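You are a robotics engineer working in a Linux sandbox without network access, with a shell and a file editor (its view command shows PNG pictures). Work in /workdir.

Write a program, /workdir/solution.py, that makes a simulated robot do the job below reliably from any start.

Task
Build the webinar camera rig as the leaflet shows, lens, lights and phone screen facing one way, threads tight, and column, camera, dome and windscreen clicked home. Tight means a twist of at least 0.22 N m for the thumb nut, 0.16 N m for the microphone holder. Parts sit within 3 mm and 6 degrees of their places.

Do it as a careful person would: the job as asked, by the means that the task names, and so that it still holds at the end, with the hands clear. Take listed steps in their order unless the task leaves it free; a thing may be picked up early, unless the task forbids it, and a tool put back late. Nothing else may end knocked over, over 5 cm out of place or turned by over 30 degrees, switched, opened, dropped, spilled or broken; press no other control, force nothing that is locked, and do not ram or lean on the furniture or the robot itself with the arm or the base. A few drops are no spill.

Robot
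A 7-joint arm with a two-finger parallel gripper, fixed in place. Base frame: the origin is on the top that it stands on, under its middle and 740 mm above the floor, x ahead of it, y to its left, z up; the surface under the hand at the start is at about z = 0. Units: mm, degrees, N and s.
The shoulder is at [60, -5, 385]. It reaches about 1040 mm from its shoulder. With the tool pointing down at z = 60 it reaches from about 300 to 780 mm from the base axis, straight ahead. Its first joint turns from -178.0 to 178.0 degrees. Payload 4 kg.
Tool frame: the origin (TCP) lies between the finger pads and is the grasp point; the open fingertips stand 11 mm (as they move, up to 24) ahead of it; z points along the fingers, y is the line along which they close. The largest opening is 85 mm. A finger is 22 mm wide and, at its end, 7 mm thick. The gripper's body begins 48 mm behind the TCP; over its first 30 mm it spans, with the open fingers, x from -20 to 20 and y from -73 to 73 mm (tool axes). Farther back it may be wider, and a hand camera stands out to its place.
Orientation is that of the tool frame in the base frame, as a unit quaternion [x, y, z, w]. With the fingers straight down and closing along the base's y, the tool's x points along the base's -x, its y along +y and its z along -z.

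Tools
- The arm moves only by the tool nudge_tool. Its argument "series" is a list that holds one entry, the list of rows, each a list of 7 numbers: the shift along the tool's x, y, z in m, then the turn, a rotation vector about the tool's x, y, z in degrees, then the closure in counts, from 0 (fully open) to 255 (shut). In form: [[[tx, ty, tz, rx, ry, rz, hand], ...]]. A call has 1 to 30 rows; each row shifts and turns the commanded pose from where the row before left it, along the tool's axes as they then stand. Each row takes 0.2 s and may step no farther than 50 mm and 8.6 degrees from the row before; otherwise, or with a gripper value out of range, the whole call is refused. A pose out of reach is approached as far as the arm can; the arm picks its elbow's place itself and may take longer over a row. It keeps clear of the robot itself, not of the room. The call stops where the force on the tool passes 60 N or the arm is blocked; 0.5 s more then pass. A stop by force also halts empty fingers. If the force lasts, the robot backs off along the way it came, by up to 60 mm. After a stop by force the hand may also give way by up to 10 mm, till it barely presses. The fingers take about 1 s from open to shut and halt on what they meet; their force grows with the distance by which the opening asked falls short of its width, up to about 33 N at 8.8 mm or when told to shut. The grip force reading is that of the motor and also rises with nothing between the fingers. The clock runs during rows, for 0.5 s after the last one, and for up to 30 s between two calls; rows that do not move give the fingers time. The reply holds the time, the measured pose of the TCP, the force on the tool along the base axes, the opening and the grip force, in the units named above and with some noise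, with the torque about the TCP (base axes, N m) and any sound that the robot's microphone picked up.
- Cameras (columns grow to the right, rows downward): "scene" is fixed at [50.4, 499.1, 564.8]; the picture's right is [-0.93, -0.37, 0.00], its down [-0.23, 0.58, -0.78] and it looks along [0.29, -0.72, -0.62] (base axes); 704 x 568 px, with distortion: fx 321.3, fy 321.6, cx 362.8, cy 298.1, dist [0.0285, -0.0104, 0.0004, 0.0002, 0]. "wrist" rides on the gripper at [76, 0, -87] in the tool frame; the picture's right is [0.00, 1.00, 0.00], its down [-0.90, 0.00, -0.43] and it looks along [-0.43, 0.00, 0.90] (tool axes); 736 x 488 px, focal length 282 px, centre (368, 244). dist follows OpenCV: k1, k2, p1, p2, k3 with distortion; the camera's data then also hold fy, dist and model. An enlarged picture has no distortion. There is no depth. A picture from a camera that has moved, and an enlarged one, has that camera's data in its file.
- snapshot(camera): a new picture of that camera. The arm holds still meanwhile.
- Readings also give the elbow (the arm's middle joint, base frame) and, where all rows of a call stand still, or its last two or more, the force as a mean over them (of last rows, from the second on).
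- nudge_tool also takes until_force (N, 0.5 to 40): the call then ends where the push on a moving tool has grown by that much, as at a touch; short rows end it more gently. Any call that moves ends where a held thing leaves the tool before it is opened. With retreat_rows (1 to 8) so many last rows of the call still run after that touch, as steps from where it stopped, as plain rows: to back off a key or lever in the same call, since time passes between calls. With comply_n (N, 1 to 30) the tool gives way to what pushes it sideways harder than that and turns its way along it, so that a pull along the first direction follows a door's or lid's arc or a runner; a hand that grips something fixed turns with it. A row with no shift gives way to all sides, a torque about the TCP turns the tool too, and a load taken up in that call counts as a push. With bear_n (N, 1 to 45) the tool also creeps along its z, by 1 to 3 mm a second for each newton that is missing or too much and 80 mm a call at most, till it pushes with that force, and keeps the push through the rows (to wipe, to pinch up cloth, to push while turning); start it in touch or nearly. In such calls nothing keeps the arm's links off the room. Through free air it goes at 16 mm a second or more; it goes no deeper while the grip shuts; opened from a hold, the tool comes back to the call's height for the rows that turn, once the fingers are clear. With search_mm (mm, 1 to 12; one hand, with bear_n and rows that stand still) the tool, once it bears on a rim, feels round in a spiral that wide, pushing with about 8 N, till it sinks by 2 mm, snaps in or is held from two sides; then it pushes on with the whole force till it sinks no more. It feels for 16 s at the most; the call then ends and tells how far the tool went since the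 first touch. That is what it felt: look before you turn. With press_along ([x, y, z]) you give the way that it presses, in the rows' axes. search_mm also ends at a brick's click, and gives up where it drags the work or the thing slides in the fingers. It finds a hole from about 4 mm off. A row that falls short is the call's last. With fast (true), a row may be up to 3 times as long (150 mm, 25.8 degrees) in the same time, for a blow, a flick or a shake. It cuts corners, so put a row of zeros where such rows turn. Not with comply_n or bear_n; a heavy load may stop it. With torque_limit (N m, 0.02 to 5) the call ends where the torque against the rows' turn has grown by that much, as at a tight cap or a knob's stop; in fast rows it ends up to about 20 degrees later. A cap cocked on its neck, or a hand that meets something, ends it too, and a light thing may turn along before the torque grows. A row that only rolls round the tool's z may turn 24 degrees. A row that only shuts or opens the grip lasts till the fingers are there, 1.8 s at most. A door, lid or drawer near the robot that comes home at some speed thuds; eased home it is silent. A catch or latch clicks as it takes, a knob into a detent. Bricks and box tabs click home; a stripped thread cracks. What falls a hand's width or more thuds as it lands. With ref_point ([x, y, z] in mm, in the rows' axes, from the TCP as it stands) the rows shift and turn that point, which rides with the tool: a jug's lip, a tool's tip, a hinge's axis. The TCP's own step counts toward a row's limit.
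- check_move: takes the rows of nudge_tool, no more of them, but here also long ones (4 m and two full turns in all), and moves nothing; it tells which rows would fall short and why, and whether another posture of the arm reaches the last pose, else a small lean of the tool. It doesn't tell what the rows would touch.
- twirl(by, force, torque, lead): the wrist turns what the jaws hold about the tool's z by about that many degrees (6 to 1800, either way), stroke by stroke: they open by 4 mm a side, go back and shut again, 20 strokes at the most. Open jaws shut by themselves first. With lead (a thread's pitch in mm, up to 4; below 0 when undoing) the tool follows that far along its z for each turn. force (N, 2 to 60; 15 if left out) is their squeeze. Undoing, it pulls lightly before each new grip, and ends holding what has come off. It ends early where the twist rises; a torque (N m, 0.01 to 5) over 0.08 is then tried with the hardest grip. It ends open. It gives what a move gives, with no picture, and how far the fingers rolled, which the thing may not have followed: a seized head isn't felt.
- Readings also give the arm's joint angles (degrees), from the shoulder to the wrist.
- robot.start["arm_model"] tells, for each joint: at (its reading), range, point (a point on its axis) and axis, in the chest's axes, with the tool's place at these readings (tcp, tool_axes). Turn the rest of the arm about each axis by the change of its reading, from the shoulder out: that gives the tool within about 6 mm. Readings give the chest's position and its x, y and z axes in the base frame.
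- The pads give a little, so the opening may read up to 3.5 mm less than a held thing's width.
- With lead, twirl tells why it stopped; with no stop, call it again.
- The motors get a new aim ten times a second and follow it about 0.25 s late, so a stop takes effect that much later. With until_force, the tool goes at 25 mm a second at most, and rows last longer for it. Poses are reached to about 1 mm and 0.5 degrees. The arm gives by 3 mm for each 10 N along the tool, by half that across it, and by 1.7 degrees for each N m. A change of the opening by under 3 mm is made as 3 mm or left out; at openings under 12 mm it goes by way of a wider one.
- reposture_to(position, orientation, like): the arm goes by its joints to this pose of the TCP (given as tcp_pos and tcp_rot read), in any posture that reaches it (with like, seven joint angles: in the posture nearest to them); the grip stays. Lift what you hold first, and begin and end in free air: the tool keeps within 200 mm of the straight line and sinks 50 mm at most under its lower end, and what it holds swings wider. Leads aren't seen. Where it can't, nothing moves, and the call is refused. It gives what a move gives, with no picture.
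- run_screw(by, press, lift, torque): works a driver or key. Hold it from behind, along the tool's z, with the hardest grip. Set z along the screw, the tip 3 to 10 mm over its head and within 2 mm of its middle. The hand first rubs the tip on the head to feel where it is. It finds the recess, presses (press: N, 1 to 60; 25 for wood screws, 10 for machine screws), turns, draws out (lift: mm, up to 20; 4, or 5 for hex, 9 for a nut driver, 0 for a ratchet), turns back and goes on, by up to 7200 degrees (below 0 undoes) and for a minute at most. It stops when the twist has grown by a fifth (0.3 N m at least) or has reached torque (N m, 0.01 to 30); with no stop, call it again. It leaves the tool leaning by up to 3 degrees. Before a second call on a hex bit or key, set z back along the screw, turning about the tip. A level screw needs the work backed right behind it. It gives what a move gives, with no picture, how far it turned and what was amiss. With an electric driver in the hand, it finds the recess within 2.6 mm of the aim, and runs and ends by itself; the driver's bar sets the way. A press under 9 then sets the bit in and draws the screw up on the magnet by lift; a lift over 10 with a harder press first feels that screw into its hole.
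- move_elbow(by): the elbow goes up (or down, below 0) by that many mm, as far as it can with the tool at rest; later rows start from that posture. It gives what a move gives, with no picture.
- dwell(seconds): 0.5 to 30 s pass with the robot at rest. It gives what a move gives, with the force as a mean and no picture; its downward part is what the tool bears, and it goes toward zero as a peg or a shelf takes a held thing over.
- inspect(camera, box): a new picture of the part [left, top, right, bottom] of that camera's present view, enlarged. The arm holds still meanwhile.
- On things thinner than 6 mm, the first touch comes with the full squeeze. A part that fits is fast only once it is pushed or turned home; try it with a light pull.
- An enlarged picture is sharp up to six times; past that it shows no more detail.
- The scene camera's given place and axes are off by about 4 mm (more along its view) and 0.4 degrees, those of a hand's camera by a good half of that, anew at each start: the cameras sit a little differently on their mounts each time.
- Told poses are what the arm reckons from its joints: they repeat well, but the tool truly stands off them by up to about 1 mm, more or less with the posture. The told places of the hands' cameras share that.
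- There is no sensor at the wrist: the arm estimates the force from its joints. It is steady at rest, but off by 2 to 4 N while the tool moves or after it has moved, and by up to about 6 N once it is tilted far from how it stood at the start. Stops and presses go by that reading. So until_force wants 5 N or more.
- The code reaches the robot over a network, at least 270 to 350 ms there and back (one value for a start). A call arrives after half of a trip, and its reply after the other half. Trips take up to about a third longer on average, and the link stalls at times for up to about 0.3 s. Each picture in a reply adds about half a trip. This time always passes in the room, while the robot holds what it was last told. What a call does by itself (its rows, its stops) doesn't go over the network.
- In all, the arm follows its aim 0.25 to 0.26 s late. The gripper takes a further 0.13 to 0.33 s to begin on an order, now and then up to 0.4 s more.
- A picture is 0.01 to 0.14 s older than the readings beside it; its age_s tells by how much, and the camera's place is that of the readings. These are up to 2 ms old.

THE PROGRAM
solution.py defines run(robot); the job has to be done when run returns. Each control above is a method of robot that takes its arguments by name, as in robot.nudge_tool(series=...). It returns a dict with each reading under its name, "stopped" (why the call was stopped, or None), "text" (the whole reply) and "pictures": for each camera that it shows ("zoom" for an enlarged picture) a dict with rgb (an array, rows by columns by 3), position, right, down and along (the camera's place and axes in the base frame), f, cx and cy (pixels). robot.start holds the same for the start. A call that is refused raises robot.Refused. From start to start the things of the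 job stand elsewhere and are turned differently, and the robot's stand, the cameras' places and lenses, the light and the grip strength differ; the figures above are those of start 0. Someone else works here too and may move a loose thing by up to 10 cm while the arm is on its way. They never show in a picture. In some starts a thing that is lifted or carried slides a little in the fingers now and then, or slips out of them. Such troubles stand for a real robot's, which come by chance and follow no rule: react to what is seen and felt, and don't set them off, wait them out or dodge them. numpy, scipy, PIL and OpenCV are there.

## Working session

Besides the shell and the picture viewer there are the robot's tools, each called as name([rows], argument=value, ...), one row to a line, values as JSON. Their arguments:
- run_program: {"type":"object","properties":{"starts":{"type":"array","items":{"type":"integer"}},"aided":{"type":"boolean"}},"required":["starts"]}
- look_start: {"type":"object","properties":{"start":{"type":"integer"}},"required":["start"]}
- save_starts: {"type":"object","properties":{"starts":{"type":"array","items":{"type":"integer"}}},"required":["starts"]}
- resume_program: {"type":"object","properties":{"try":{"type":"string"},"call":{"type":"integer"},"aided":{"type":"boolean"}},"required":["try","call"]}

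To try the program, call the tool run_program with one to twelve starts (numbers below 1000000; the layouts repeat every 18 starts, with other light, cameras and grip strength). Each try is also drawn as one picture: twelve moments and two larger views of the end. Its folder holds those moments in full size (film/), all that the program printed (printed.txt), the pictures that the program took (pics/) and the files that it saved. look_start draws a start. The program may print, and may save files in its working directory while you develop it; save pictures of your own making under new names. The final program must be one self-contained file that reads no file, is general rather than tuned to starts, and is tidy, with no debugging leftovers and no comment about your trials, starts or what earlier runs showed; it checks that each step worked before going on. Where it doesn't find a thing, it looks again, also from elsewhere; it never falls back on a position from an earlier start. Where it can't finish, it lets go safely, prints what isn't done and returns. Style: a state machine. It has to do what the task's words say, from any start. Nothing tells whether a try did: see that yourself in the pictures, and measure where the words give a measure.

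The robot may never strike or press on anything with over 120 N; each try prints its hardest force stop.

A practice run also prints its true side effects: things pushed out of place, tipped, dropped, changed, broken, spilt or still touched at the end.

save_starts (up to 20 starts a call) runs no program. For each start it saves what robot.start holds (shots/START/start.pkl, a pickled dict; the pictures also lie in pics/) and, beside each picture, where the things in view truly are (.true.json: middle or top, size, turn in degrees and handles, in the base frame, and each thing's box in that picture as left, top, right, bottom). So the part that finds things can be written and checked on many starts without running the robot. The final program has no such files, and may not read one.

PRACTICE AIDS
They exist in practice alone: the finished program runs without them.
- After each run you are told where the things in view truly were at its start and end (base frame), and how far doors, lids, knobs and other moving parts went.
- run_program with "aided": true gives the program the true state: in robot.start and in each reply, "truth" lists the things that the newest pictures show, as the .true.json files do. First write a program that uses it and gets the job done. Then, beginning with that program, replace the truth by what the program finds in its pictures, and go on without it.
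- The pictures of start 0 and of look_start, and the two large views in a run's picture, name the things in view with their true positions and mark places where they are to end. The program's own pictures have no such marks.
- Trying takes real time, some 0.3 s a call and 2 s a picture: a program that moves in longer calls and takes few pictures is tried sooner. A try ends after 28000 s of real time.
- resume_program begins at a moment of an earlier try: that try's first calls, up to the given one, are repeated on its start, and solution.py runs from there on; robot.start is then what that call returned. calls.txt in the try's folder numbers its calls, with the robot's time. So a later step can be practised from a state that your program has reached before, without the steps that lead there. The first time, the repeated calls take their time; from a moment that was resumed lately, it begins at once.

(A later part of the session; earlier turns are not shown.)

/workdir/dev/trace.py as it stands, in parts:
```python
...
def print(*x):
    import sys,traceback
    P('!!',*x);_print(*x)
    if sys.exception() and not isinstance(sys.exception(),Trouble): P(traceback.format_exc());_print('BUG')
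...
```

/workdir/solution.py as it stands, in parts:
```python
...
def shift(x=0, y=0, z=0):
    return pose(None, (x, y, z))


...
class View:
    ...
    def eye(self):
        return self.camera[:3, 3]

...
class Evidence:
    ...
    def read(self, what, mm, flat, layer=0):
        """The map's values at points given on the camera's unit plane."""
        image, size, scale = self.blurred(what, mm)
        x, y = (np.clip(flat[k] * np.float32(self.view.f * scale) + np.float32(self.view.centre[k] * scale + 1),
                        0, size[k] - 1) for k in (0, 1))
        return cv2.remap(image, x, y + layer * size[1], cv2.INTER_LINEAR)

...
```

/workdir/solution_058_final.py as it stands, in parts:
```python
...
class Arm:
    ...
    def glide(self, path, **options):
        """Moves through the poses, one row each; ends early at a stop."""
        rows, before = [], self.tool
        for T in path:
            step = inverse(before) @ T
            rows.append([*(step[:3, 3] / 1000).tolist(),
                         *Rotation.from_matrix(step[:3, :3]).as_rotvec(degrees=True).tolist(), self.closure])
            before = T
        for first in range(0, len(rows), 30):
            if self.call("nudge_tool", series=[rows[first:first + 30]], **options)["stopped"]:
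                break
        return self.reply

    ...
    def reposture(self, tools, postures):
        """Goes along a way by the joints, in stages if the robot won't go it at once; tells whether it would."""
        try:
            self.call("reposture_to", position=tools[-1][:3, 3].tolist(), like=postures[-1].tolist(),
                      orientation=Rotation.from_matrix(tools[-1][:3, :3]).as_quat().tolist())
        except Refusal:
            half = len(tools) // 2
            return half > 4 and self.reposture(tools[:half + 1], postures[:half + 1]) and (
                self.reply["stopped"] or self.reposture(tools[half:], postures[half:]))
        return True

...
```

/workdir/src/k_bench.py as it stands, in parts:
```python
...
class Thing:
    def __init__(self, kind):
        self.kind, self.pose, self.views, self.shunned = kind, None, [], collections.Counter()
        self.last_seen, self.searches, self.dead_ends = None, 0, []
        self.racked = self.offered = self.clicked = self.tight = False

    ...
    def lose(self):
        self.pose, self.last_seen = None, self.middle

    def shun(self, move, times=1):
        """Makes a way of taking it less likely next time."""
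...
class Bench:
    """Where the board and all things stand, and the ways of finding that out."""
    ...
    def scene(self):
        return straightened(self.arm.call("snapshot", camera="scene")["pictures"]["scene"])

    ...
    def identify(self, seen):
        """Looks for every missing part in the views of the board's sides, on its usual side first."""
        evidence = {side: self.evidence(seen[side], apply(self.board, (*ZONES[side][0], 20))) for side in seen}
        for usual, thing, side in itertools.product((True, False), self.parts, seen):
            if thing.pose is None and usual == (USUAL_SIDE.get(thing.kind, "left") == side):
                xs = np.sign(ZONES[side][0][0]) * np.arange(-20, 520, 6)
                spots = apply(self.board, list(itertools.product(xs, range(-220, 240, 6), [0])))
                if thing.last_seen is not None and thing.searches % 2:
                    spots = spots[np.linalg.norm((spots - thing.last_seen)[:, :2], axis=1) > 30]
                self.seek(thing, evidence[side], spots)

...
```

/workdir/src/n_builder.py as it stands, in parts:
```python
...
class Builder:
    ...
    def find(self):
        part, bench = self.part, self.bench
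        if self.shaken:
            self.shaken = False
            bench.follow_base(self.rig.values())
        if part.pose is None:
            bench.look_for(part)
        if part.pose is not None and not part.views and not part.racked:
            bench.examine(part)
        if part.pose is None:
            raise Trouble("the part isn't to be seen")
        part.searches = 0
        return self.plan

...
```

View /workdir/tmp/w8389.png

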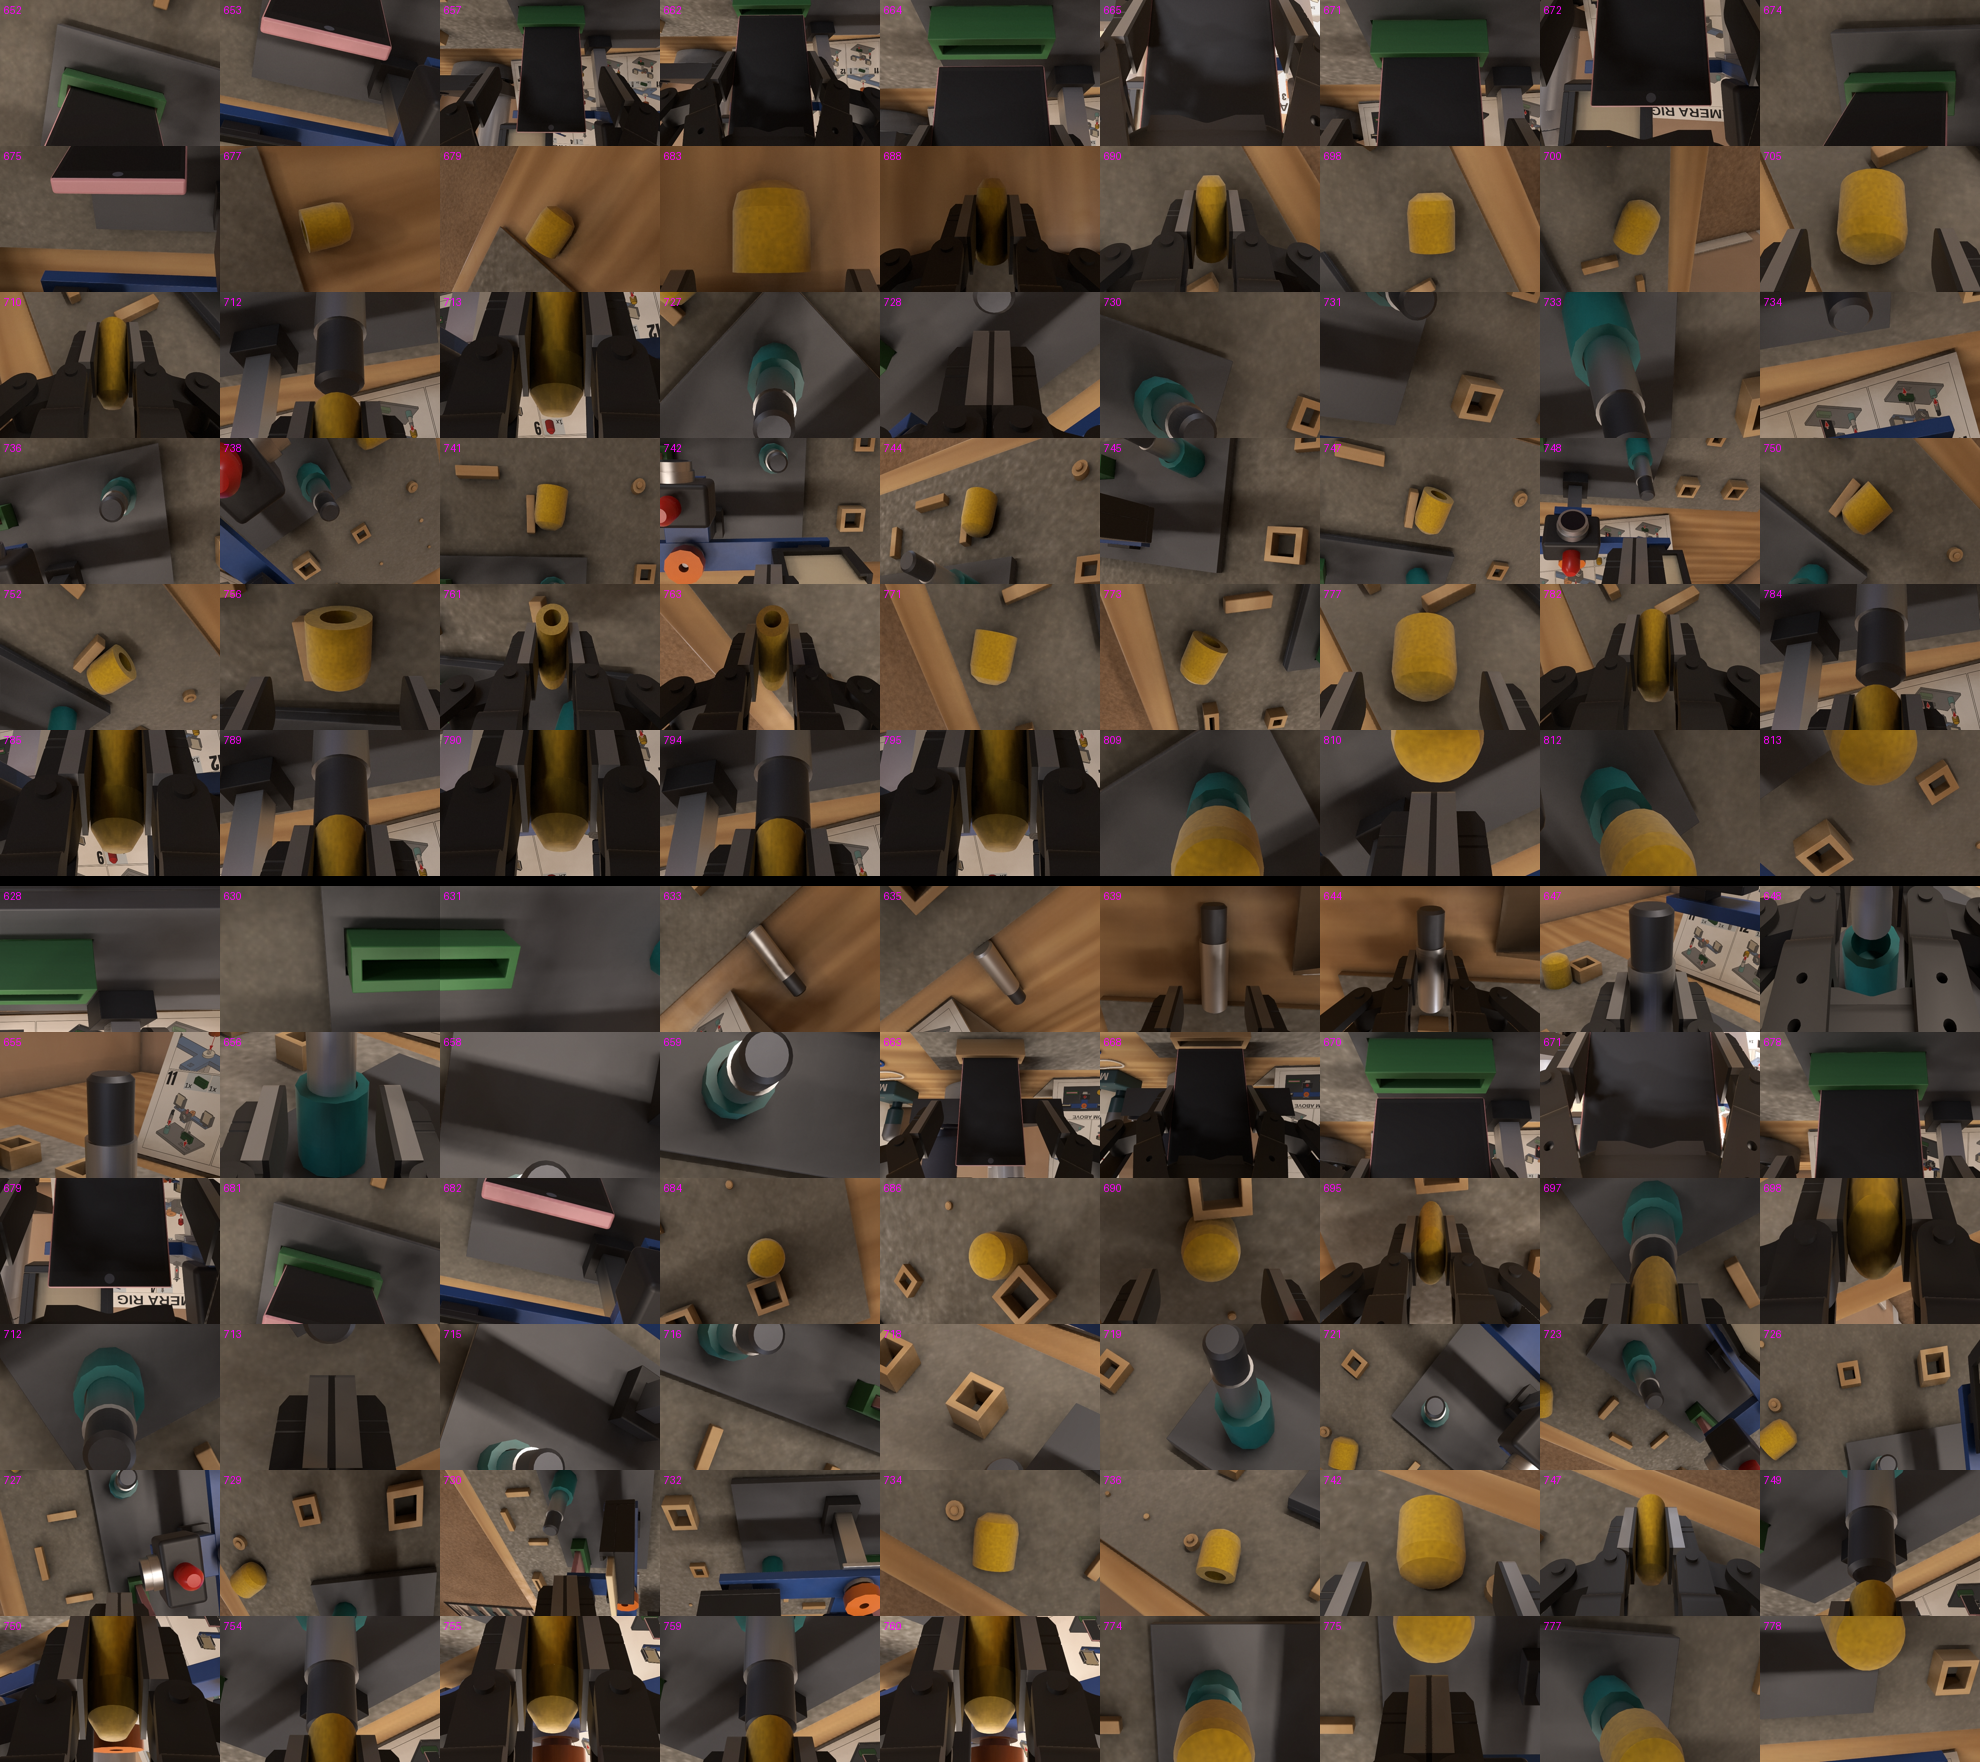

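```bash
cd /workdir; for r in runs/058_* runs/059_*; do echo -n "$r  "; awk '{print $4}' $r/calls.txt | tail -75 | sed 's/nudge_tool/n/;s/inspect/I/;s/snapshot/S/;s/reposture_to/R/;s/dwell/d/' | tr -d '\n'; echo; done; python3 - <<'EOF'
from PIL import Image
L=[('059_start83',712),('059_start83',713),('059_start83',784),('059_start83',794),('059_start89',697),('059_start89',698),('059_start89',749),('059_start89',759)]
W=Image.new('RGB',(4*490,2*325))
for i,(r,n) in enumerate(L): W.paste(Image.open(f'runs/{r}/pics/{n:03d}_zoom.png').convert('RGB').resize((490,325)),((i%4)*490,(i//4)*325))
W.save('tmp/w2.png')
EOF
```

```text
runs/058_start125  IISnnInnnnInIInnnnnnIInIInInISnnInnnnInIInnnnnnnnnnnnnIInIInIIIInIIIInIIIIn
runs/058_start75  nnnInIInnnnnnnIInIInInISnnInnnnInIInnnIInnnnnnnnnnnnnIInIInIIIInIIIInIIIInn
runs/058_start77  IISnnInnnnInIInnnnnnIInIInInISnnInnnnInIInnnnnnnnnnnnnIInIInIIIInIIIInIIIIn
runs/058_start78  ISnnInInISnIInIInIInInISnnInnnnInnIInnnIInnnnnnnnnnnnnIInIInIIIInIIIInIIIIn
runs/058_start79  ISnnInnnnInIInnnnnnIInIInInISnnInnnnInIInnnnnnnnnnnnnIInIInIIIInIIIInIIIInn
runs/058_start80  nInnnnInIInIInnnIInIInInISnnInnnnInIInIInnnnnnnnnnnnnIInIInIIIInIIIInIIIInn
runs/059_start81  ISnnInnnnInIInnnnnnIInIInInISnnInnnnInIInnnnnnnnnnnnnIInIInIIIInIIIInIIIInn
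runs/059_start82  nISnnInnnnInnInnnnnnnInISnnInnnnInIInnnIInnnnnnnnnnnnnIInIInIIIInIIIInIIIIn
runs/059_start83  nInnnnInInnnnnnnInISnnInnnnInIInnnIInnnIInnnnnnnnnnnnnIInIInIIIInIIIInIIIIn
runs/059_start85  InInISnnInnnnInIInnnIInnnIInnnnnnnnnnnnnIInIInnnnnnIInIInIIIInIIIInIIIIRRRn
runs/059_start86  nnnnInIInnnnnnIInIInInISnnInnnnInIInnnIInnnnnnnnnnnnnIInIInIIIInIIIInIIIInn
runs/059_start89  nInISnIInIInInInISnnRnInnnnInIInnnIInnnIInnnnnnnnnnnnnIInIInIIIInIIIInIIIIn
```

View /workdir/tmp/w2.png

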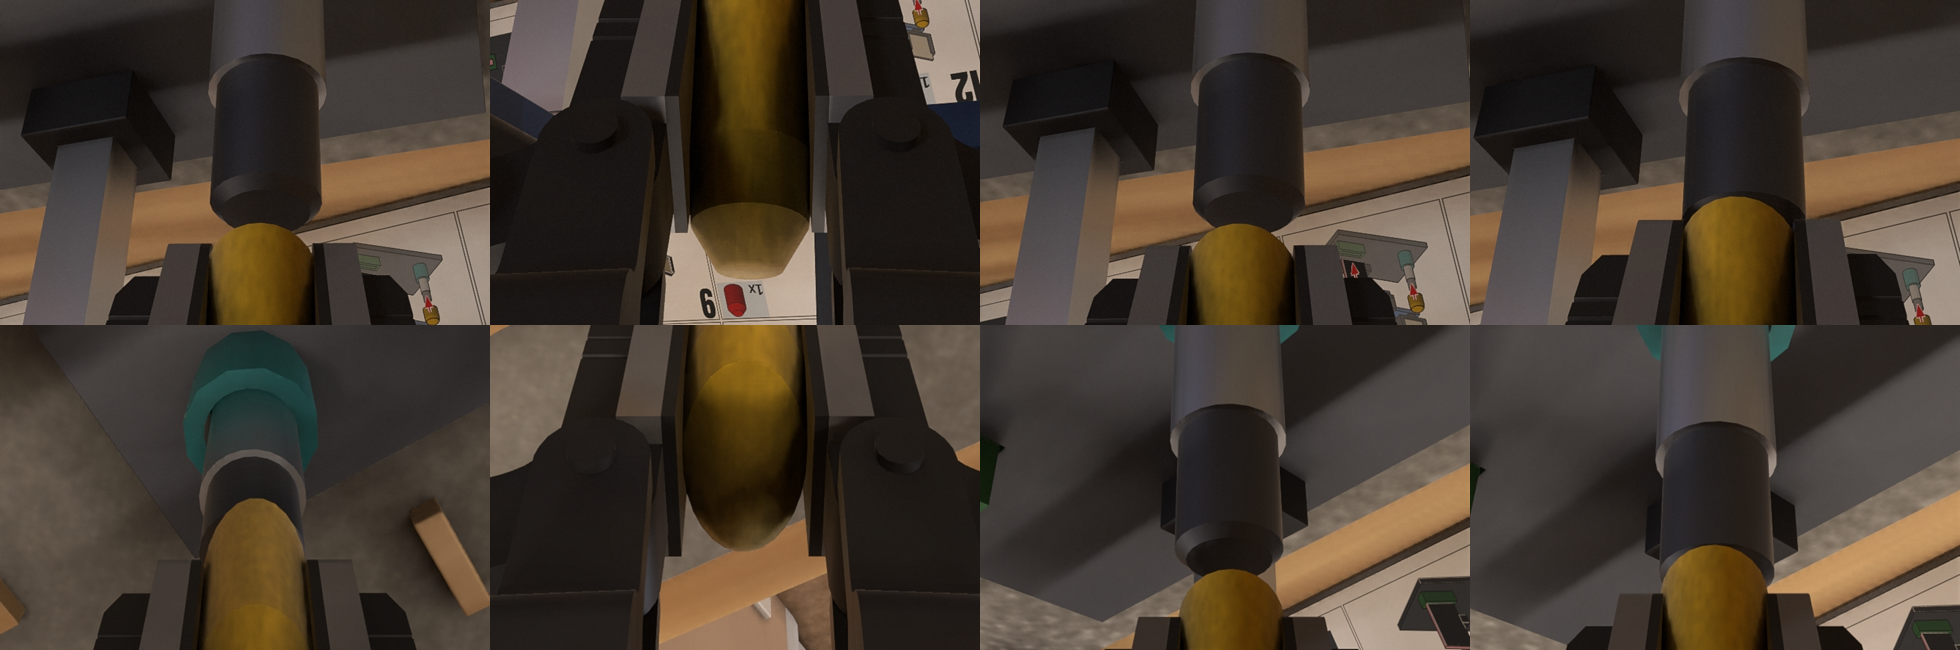

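```bash
cd /workdir; cp solution.py solution_059_final.py; python3 - <<'EOF'
def sub(p,a,b):
    s=open(p).read(); assert s.count(a)==1,a; open(p,'w').write(s.replace(a,b))
k='src/k_bench.py'
sub(k,"self.last_seen, self.searches, self.dead_ends = None, 0, []","self.last_seen, self.searches, self.ruled_out, self.dead_ends = None, 0, [], []")
sub(k,"""        self.pose, self.last_seen = None, self.middle
""","""        self.pose, self.last_seen = None, self.middle
        self.ruled_out.append(self.last_seen)
""")
sub(k,"""                if thing.last_seen is not None and thing.searches % 2:
                    spots = spots[np.linalg.norm((spots - thing.last_seen)[:, :2], axis=1) > 30]
""","""                for place in thing.ruled_out if thing.searches % 2 else ():
                    spots = spots[np.linalg.norm((spots - place)[:, :2], axis=1) > 30]
""")
sub('src/n_builder.py',"        part.searches = 0\n","        part.searches, part.ruled_out = 0, []\n")
EOF
python3 dev/build.py; diff solution_059_final.py solution.py; awk 'length>120' solution.py | wc -l
OMP_NUM_THREADS=1 timeout 100 python3 - <<'EOF'
import numpy as np, solution as S
b=S.Bench.__new__(S.Bench); b.board=np.eye(4)
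t=S.Thing('column'); b.parts=[t]
b.evidence=lambda v,p: None
got=[]
b.seek=lambda thing,e,spots: got.append(len(spots))
for n,xy in enumerate([(-100,100),(-200,0),(-300,50)],1):
    t.pose=S.shift(*xy); t.lose(); t.searches=n
    b.identify({'left':[],'right':[]})
print(got,len(t.ruled_out))
EOF
```

```text
2978 lines
1794c1794
<         self.last_seen, self.searches, self.dead_ends = None, 0, []
---
>         self.last_seen, self.searches, self.ruled_out, self.dead_ends = None, 0, [], []
1813a1814
>         self.ruled_out.append(self.last_seen)
1921,1922c1922,1923
<                 if thing.last_seen is not None and thing.searches % 2:
<                     spots = spots[np.linalg.norm((spots - thing.last_seen)[:, :2], axis=1) > 30]
---
>                 for place in thing.ruled_out if thing.searches % 2 else ():
>                     spots = spots[np.linalg.norm((spots - place)[:, :2], axis=1) > 30]
2682c2683
<         part.searches = 0
---
>         part.searches, part.ruled_out = 0, []
0
[6854, 6930, 6930, 6930, 6697, 6930] 3
```

run_program(starts=[88,90,91,143])

```text
start 88: the program ran to its end; ended at 1600 s after 619 calls; force stops 0; side effects: none; picture: runs/060_start88/film.png
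truly, at the start (base frame, mm): crossbar middle [390.0, 457.0, 29.0], turned 180.0 degrees; thick washer middle [580.0, 460.0, 19.0], turned 180.0 degrees; video light middle [165.0, 329.0, 42.0], turned 55.0 degrees; diffuser middle [180.0, 465.0, 41.0], turned 180.0 degrees; video light middle [151.0, 409.0, 20.0], turned 177.0 degrees; diffuser middle [70.0, 465.0, 41.0], turned 180.0 degrees; pencil microphone middle [486.0, 181.0, 52.0], turned 28.0 degrees; phone cradle middle [180.0, 260.0, 25.0], turned 180.0 degrees; pink phone middle [70.0, 260.0, 75.0], turned 180.0 degrees; square column middle [716.0, 178.0, 18.0], turned 138.0 degrees; thumb nut middle [749.0, 231.0, 17.0], turned 137.0 degrees; small camera middle [647.0, 403.0, 36.0], turned -113.0 degrees; signal dome middle [526.0, 186.0, 17.0], turned 172.0 degrees; microphone holder middle [736.0, 485.0, 28.0], turned 89.0 degrees; foam windscreen middle [753.0, 326.0, 29.0], turned -5.0 degrees; rig parts board middle [390.0, 345.0, 15.0], turned 180.0 degrees
truly, at the end (base frame, mm): crossbar middle [390.0, 285.0, 149.0], turned 180.0 degrees; thick washer middle [391.0, 256.0, 153.0], turned -61.0 degrees; video light middle [505.0, 254.0, 178.0], turned 180.0 degrees; diffuser middle [505.0, 259.0, 197.0], turned 0.0 degrees; video light middle [276.0, 256.0, 178.0], turned 180.0 degrees; diffuser middle [277.0, 261.0, 197.0], turned 180.0 degrees; pencil microphone middle [476.0, 340.0, 84.0], turned 149.0 degrees; phone cradle middle [310.0, 340.0, 32.0], turned -180.0 degrees; pink phone middle [310.0, 341.0, 91.0], turned -180.0 degrees; square column middle [390.0, 255.0, 90.0], turned 90.0 degrees; thumb nut middle [390.0, 255.0, 164.0], turned 82.0 degrees; small camera middle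 [391.0, 320.0, 169.0], turned 180.0 degrees; signal dome middle [391.0, 313.0, 202.0], turned 125.0 degrees; microphone holder middle [476.0, 339.0, 44.0], turned 127.0 degrees; foam windscreen middle [476.0, 340.0, 123.0], turned -122.0 degrees; rig parts board middle [390.0, 345.0, 15.0], turned 180.0 degrees
The rig is built.

start 90: the program ran to its end; ended at 1501 s after 650 calls; force stops 0; side effects: none; picture: runs/060_start90/film.png
truly, at the start (base frame, mm): crossbar middle [564.0, 82.0, 29.0], turned 135.0 degrees; thick washer middle [700.0, -50.0, 19.0], turned 135.0 degrees; video light middle [396.0, 141.0, 28.0], turned -115.0 degrees; diffuser middle [421.0, 237.0, 41.0], turned 135.0 degrees; video light middle [331.0, 233.0, 20.0], turned -128.0 degrees; diffuser middle [343.0, 315.0, 41.0], turned 135.0 degrees; pencil microphone middle [769.0, -177.0, 52.0], turned -178.0 degrees; phone cradle middle [276.0, 92.0, 25.0], turned 135.0 degrees; pink phone middle [198.0, 170.0, 75.0], turned 135.0 degrees; square column middle [722.0, -275.0, 23.0], turned -131.0 degrees; thumb nut middle [544.0, -232.0, 17.0], turned 139.0 degrees; small camera middle [643.0, -357.0, 36.0], turned 124.0 degrees; signal dome middle [607.0, -249.0, 17.0], turned -82.0 degrees; microphone holder middle [653.0, -166.0, 28.0], turned 106.0 degrees; foam windscreen middle [798.0, -214.0, 29.0], turned -140.0 degrees; rig parts board middle [484.0, 4.0, 15.0], turned 135.0 degrees
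truly, at the end (base frame, mm): crossbar middle [442.0, -39.0, 149.0], turned 135.0 degrees; thick washer middle [421.0, -61.0, 153.0], turned 60.0 degrees; video light middle [340.0, 20.0, 178.0], turned 136.0 degrees; diffuser middle [506.0, -139.0, 197.0], turned 135.0 degrees; video light middle [502.0, -142.0, 178.0], turned 135.0 degrees; diffuser middle [342.0, 24.0, 197.0], turned -44.0 degrees; pencil microphone middle [542.0, -60.0, 84.0], turned 45.0 degrees; phone cradle middle [425.0, 57.0, 32.0], turned 135.0 degrees; pink phone middle [426.0, 57.0, 91.0], turned 135.0 degrees; square column middle [421.0, -60.0, 90.0], turned 45.0 degrees; thumb nut middle [421.0, -60.0, 164.0], turned -134.0 degrees; small camera middle [467.0, -14.0, 169.0], turned 135.0 degrees; signal dome middle [462.0, -19.0, 202.0], turned 114.0 degrees; microphone holder middle [541.0, -60.0, 44.0], turned -42.0 degrees; foam windscreen middle [542.0, -60.0, 123.0], turned 103.0 degrees; rig parts board middle [485.0, 4.0, 15.0], turned 135.0 degrees
phone: the part sits 1.8 mm aside, 0.3 mm high and 2.9 degrees askew
phone: the part sits 2.8 mm aside, 0.7 mm high and 2.9 degrees askew
The rig is built.

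start 91: the program ran to its end; ended at 1497 s after 572 calls; force stops 0; side effects: none; picture: runs/060_start91/film.png
truly, at the start (base frame, mm): crossbar middle [290.0, 507.0, 29.0], turned 180.0 degrees; thick washer middle [480.0, 510.0, 19.0], turned 180.0 degrees; video light middle [28.0, 577.0, 17.0], turned -153.0 degrees; diffuser middle [80.0, 515.0, 41.0], turned 180.0 degrees; video light middle [51.0, 390.0, 20.0], turned -12.0 degrees; diffuser middle [-30.0, 515.0, 41.0], turned 180.0 degrees; pencil microphone middle [313.0, 241.0, 52.0], turned 103.0 degrees; phone cradle middle [80.0, 310.0, 25.0], turned 180.0 degrees; pink phone middle [-30.0, 310.0, 75.0], turned 180.0 degrees; square column middle [574.0, 556.0, 19.0], turned 90.0 degrees; thumb nut middle [712.0, 530.0, 10.0], turned 92.0 degrees; small camera middle [716.0, 436.0, 28.0], turned 29.0 degrees; signal dome middle [551.0, 461.0, 17.0], turned 70.0 degrees; microphone holder middle [550.0, 357.0, 28.0], turned -140.0 degrees; foam windscreen middle [679.0, 307.0, 29.0], turned -102.0 degrees
truly, at the end (base frame, mm): crossbar middle [290.0, 335.0, 149.0], turned -180.0 degrees; thick washer middle [290.0, 304.0, 153.0], turned -180.0 degrees; video light middle [175.0, 305.0, 178.0], turned 179.0 degrees; diffuser middle [405.0, 310.0, 197.0], turned -1.0 degrees; video light middle [405.0, 305.0, 178.0], turned 179.0 degrees; diffuser middle [175.0, 309.0, 197.0], turned 179.0 degrees; pencil microphone middle [375.0, 390.0, 84.0], turned -160.0 degrees; phone cradle middle [210.0, 390.0, 32.0], turned 180.0 degrees; pink phone middle [210.0, 391.0, 91.0], turned 180.0 degrees; square column middle [290.0, 305.0, 90.0], turned 0.0 degrees; thumb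 nut middle [290.0, 305.0, 164.0], turned -99.0 degrees; small camera middle [290.0, 371.0, 169.0], turned -180.0 degrees; signal dome middle [290.0, 363.0, 202.0], turned 169.0 degrees; microphone holder middle [375.0, 390.0, 44.0], turned -122.0 degrees; foam windscreen middle [375.0, 390.0, 123.0], turned -47.0 degrees
left light: the part has moved
The rig is built.

start 143: the program ran to its end; ended at 1426 s after 608 calls; force stops 0; side effects: none; picture: runs/060_start143/film.png
truly, at the start (base frame, mm): crossbar middle [340.0, 457.0, 29.0], turned 180.0 degrees; thick washer middle [530.0, 460.0, 19.0], turned 180.0 degrees; video light middle [132.0, 307.0, 20.0], turned 151.0 degrees; diffuser middle [130.0, 465.0, 41.0], turned 180.0 degrees; video light middle [-70.0, 417.0, 20.0], turned -49.0 degrees; diffuser middle [20.0, 465.0, 41.0], turned 180.0 degrees; pencil microphone middle [642.0, 136.0, 11.0], turned 0.0 degrees; phone cradle middle [130.0, 260.0, 25.0], turned 180.0 degrees; pink phone middle [20.0, 260.0, 75.0], turned 180.0 degrees; square column middle [727.0, 502.0, 21.0], turned 0.0 degrees; thumb nut middle [600.0, 506.0, 17.0], turned -49.0 degrees; small camera middle [546.0, 318.0, 36.0], turned 2.0 degrees; signal dome middle [563.0, 217.0, 17.0], turned 144.0 degrees; microphone holder middle [609.0, 359.0, 28.0], turned 4.0 degrees; foam windscreen middle [650.0, 290.0, 29.0], turned -83.0 degrees; rig base middle [340.0, 300.0, 26.0], turned 180.0 degrees
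truly, at the end (base frame, mm): crossbar middle [340.0, 285.0, 149.0], turned -180.0 degrees; thick washer middle [341.0, 255.0, 153.0], turned -20.0 degrees; video light middle [455.0, 254.0, 178.0], turned -180.0 degrees; diffuser middle [456.0, 259.0, 197.0], turned 0.0 degrees; video light middle [225.0, 254.0, 178.0], turned -180.0 degrees; diffuser middle [226.0, 258.0, 197.0], turned -180.0 degrees; pencil microphone middle [425.0, 340.0, 84.0], turned 10.0 degrees; phone cradle middle [260.0, 340.0, 32.0], turned 179.0 degrees; pink phone middle [261.0, 339.0, 91.0], turned 179.0 degrees; square column middle [340.0, 255.0, 90.0], turned 89.0 degrees; thumb nut middle [340.0, 255.0, 164.0], turned -126.0 degrees; small camera middle [340.0, 320.0, 169.0], turned 180.0 degrees; signal dome middle [340.0, 313.0, 202.0], turned 79.0 degrees; microphone holder middle [425.0, 340.0, 44.0], turned -99.0 degrees; foam windscreen middle [425.0, 340.0, 123.0], turned -112.0 degrees; rig base middle [340.0, 300.0, 26.0], turned 180.0 degrees
dome: the fingers closed to 0.0 mm
dome: the part isn't to be seen
The rig is built.
```

```bash
cd /workdir; cmp solution.py runs/060_start88/solution.py && echo same; grep -nE "open\(|truth|pickle|imwrite|\.save\(|start [0-9]|trial" solution.py | head; grep -n "^import\|^from" solution.py; python3 - <<'EOF'
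from PIL import Image
names=['060_start88','060_start90','060_start91','060_start143']
W=Image.new('RGB',(2*1000,2*400))
for i,n in enumerate(names):
    m=Image.open(f'runs/{n}/film.png').convert('RGB')
    W.paste(m.crop((72,600,568,1000)),((i%2)*1000,(i//2)*400)); W.paste(m.crop((700,600,1204,1000)),((i%2)*1000+496,(i//2)*400))
W.save('tmp/ends060.png')
EOF
```

```text
same
8:import collections
9:import copy
10:import functools
11:import itertools
12:import re
14:import cv2
15:import numpy as np
16:from scipy.spatial import KDTree
17:from scipy.spatial.transform import Rotation
```

View /workdir/tmp/ends060.png

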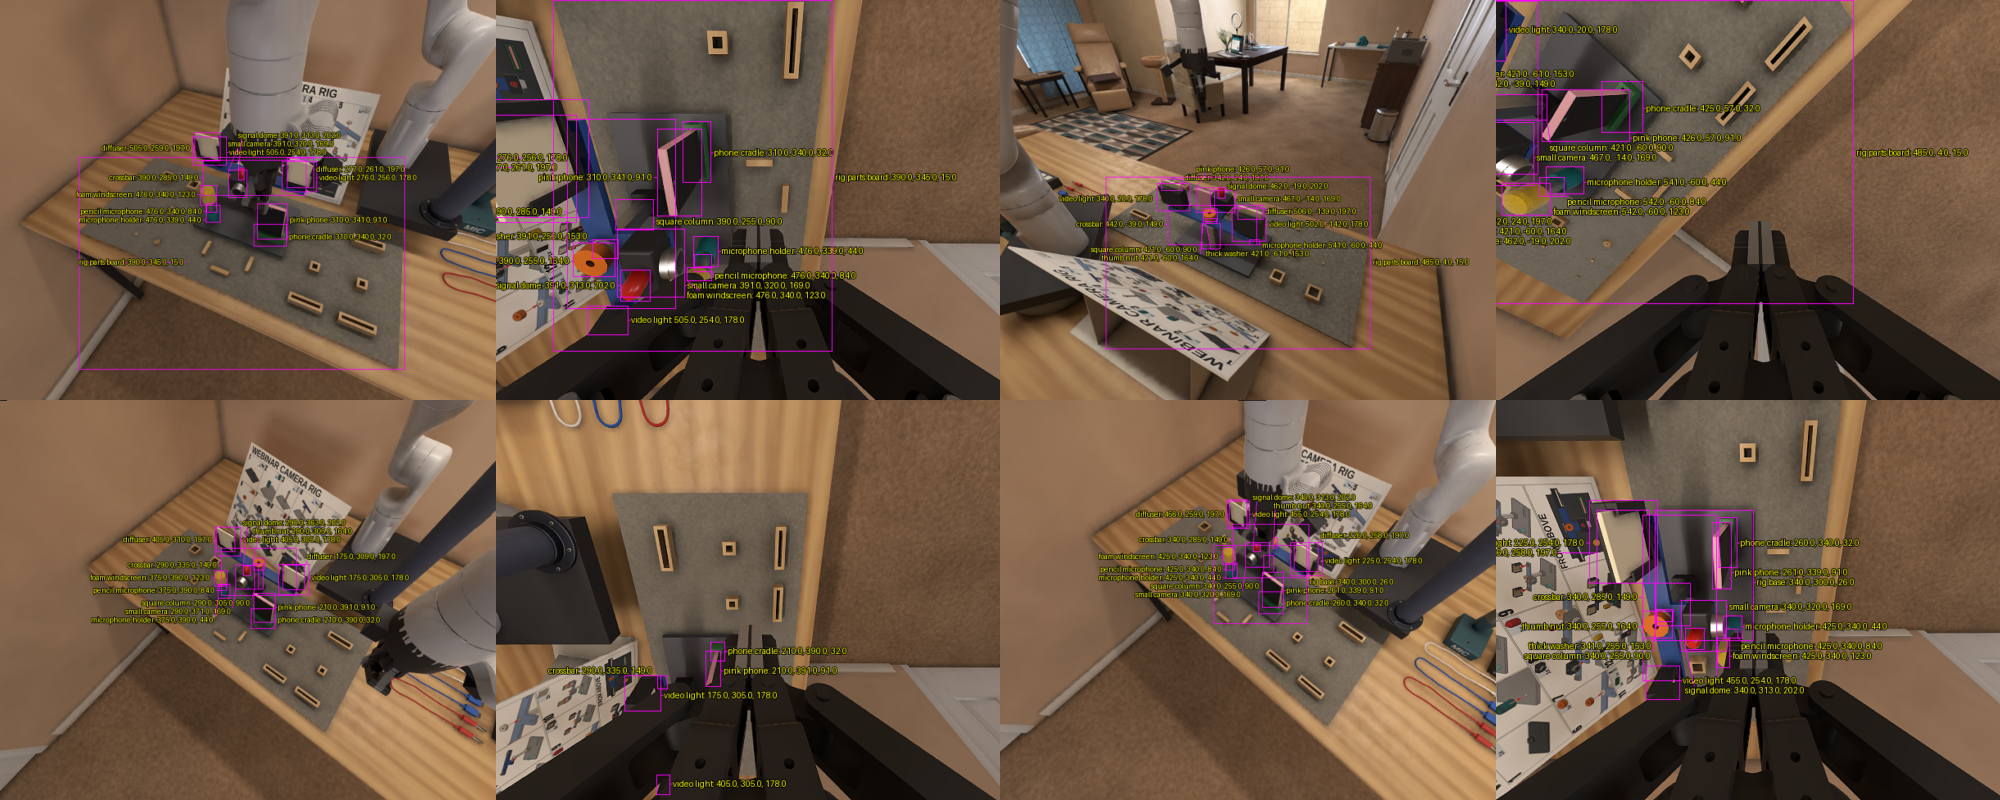

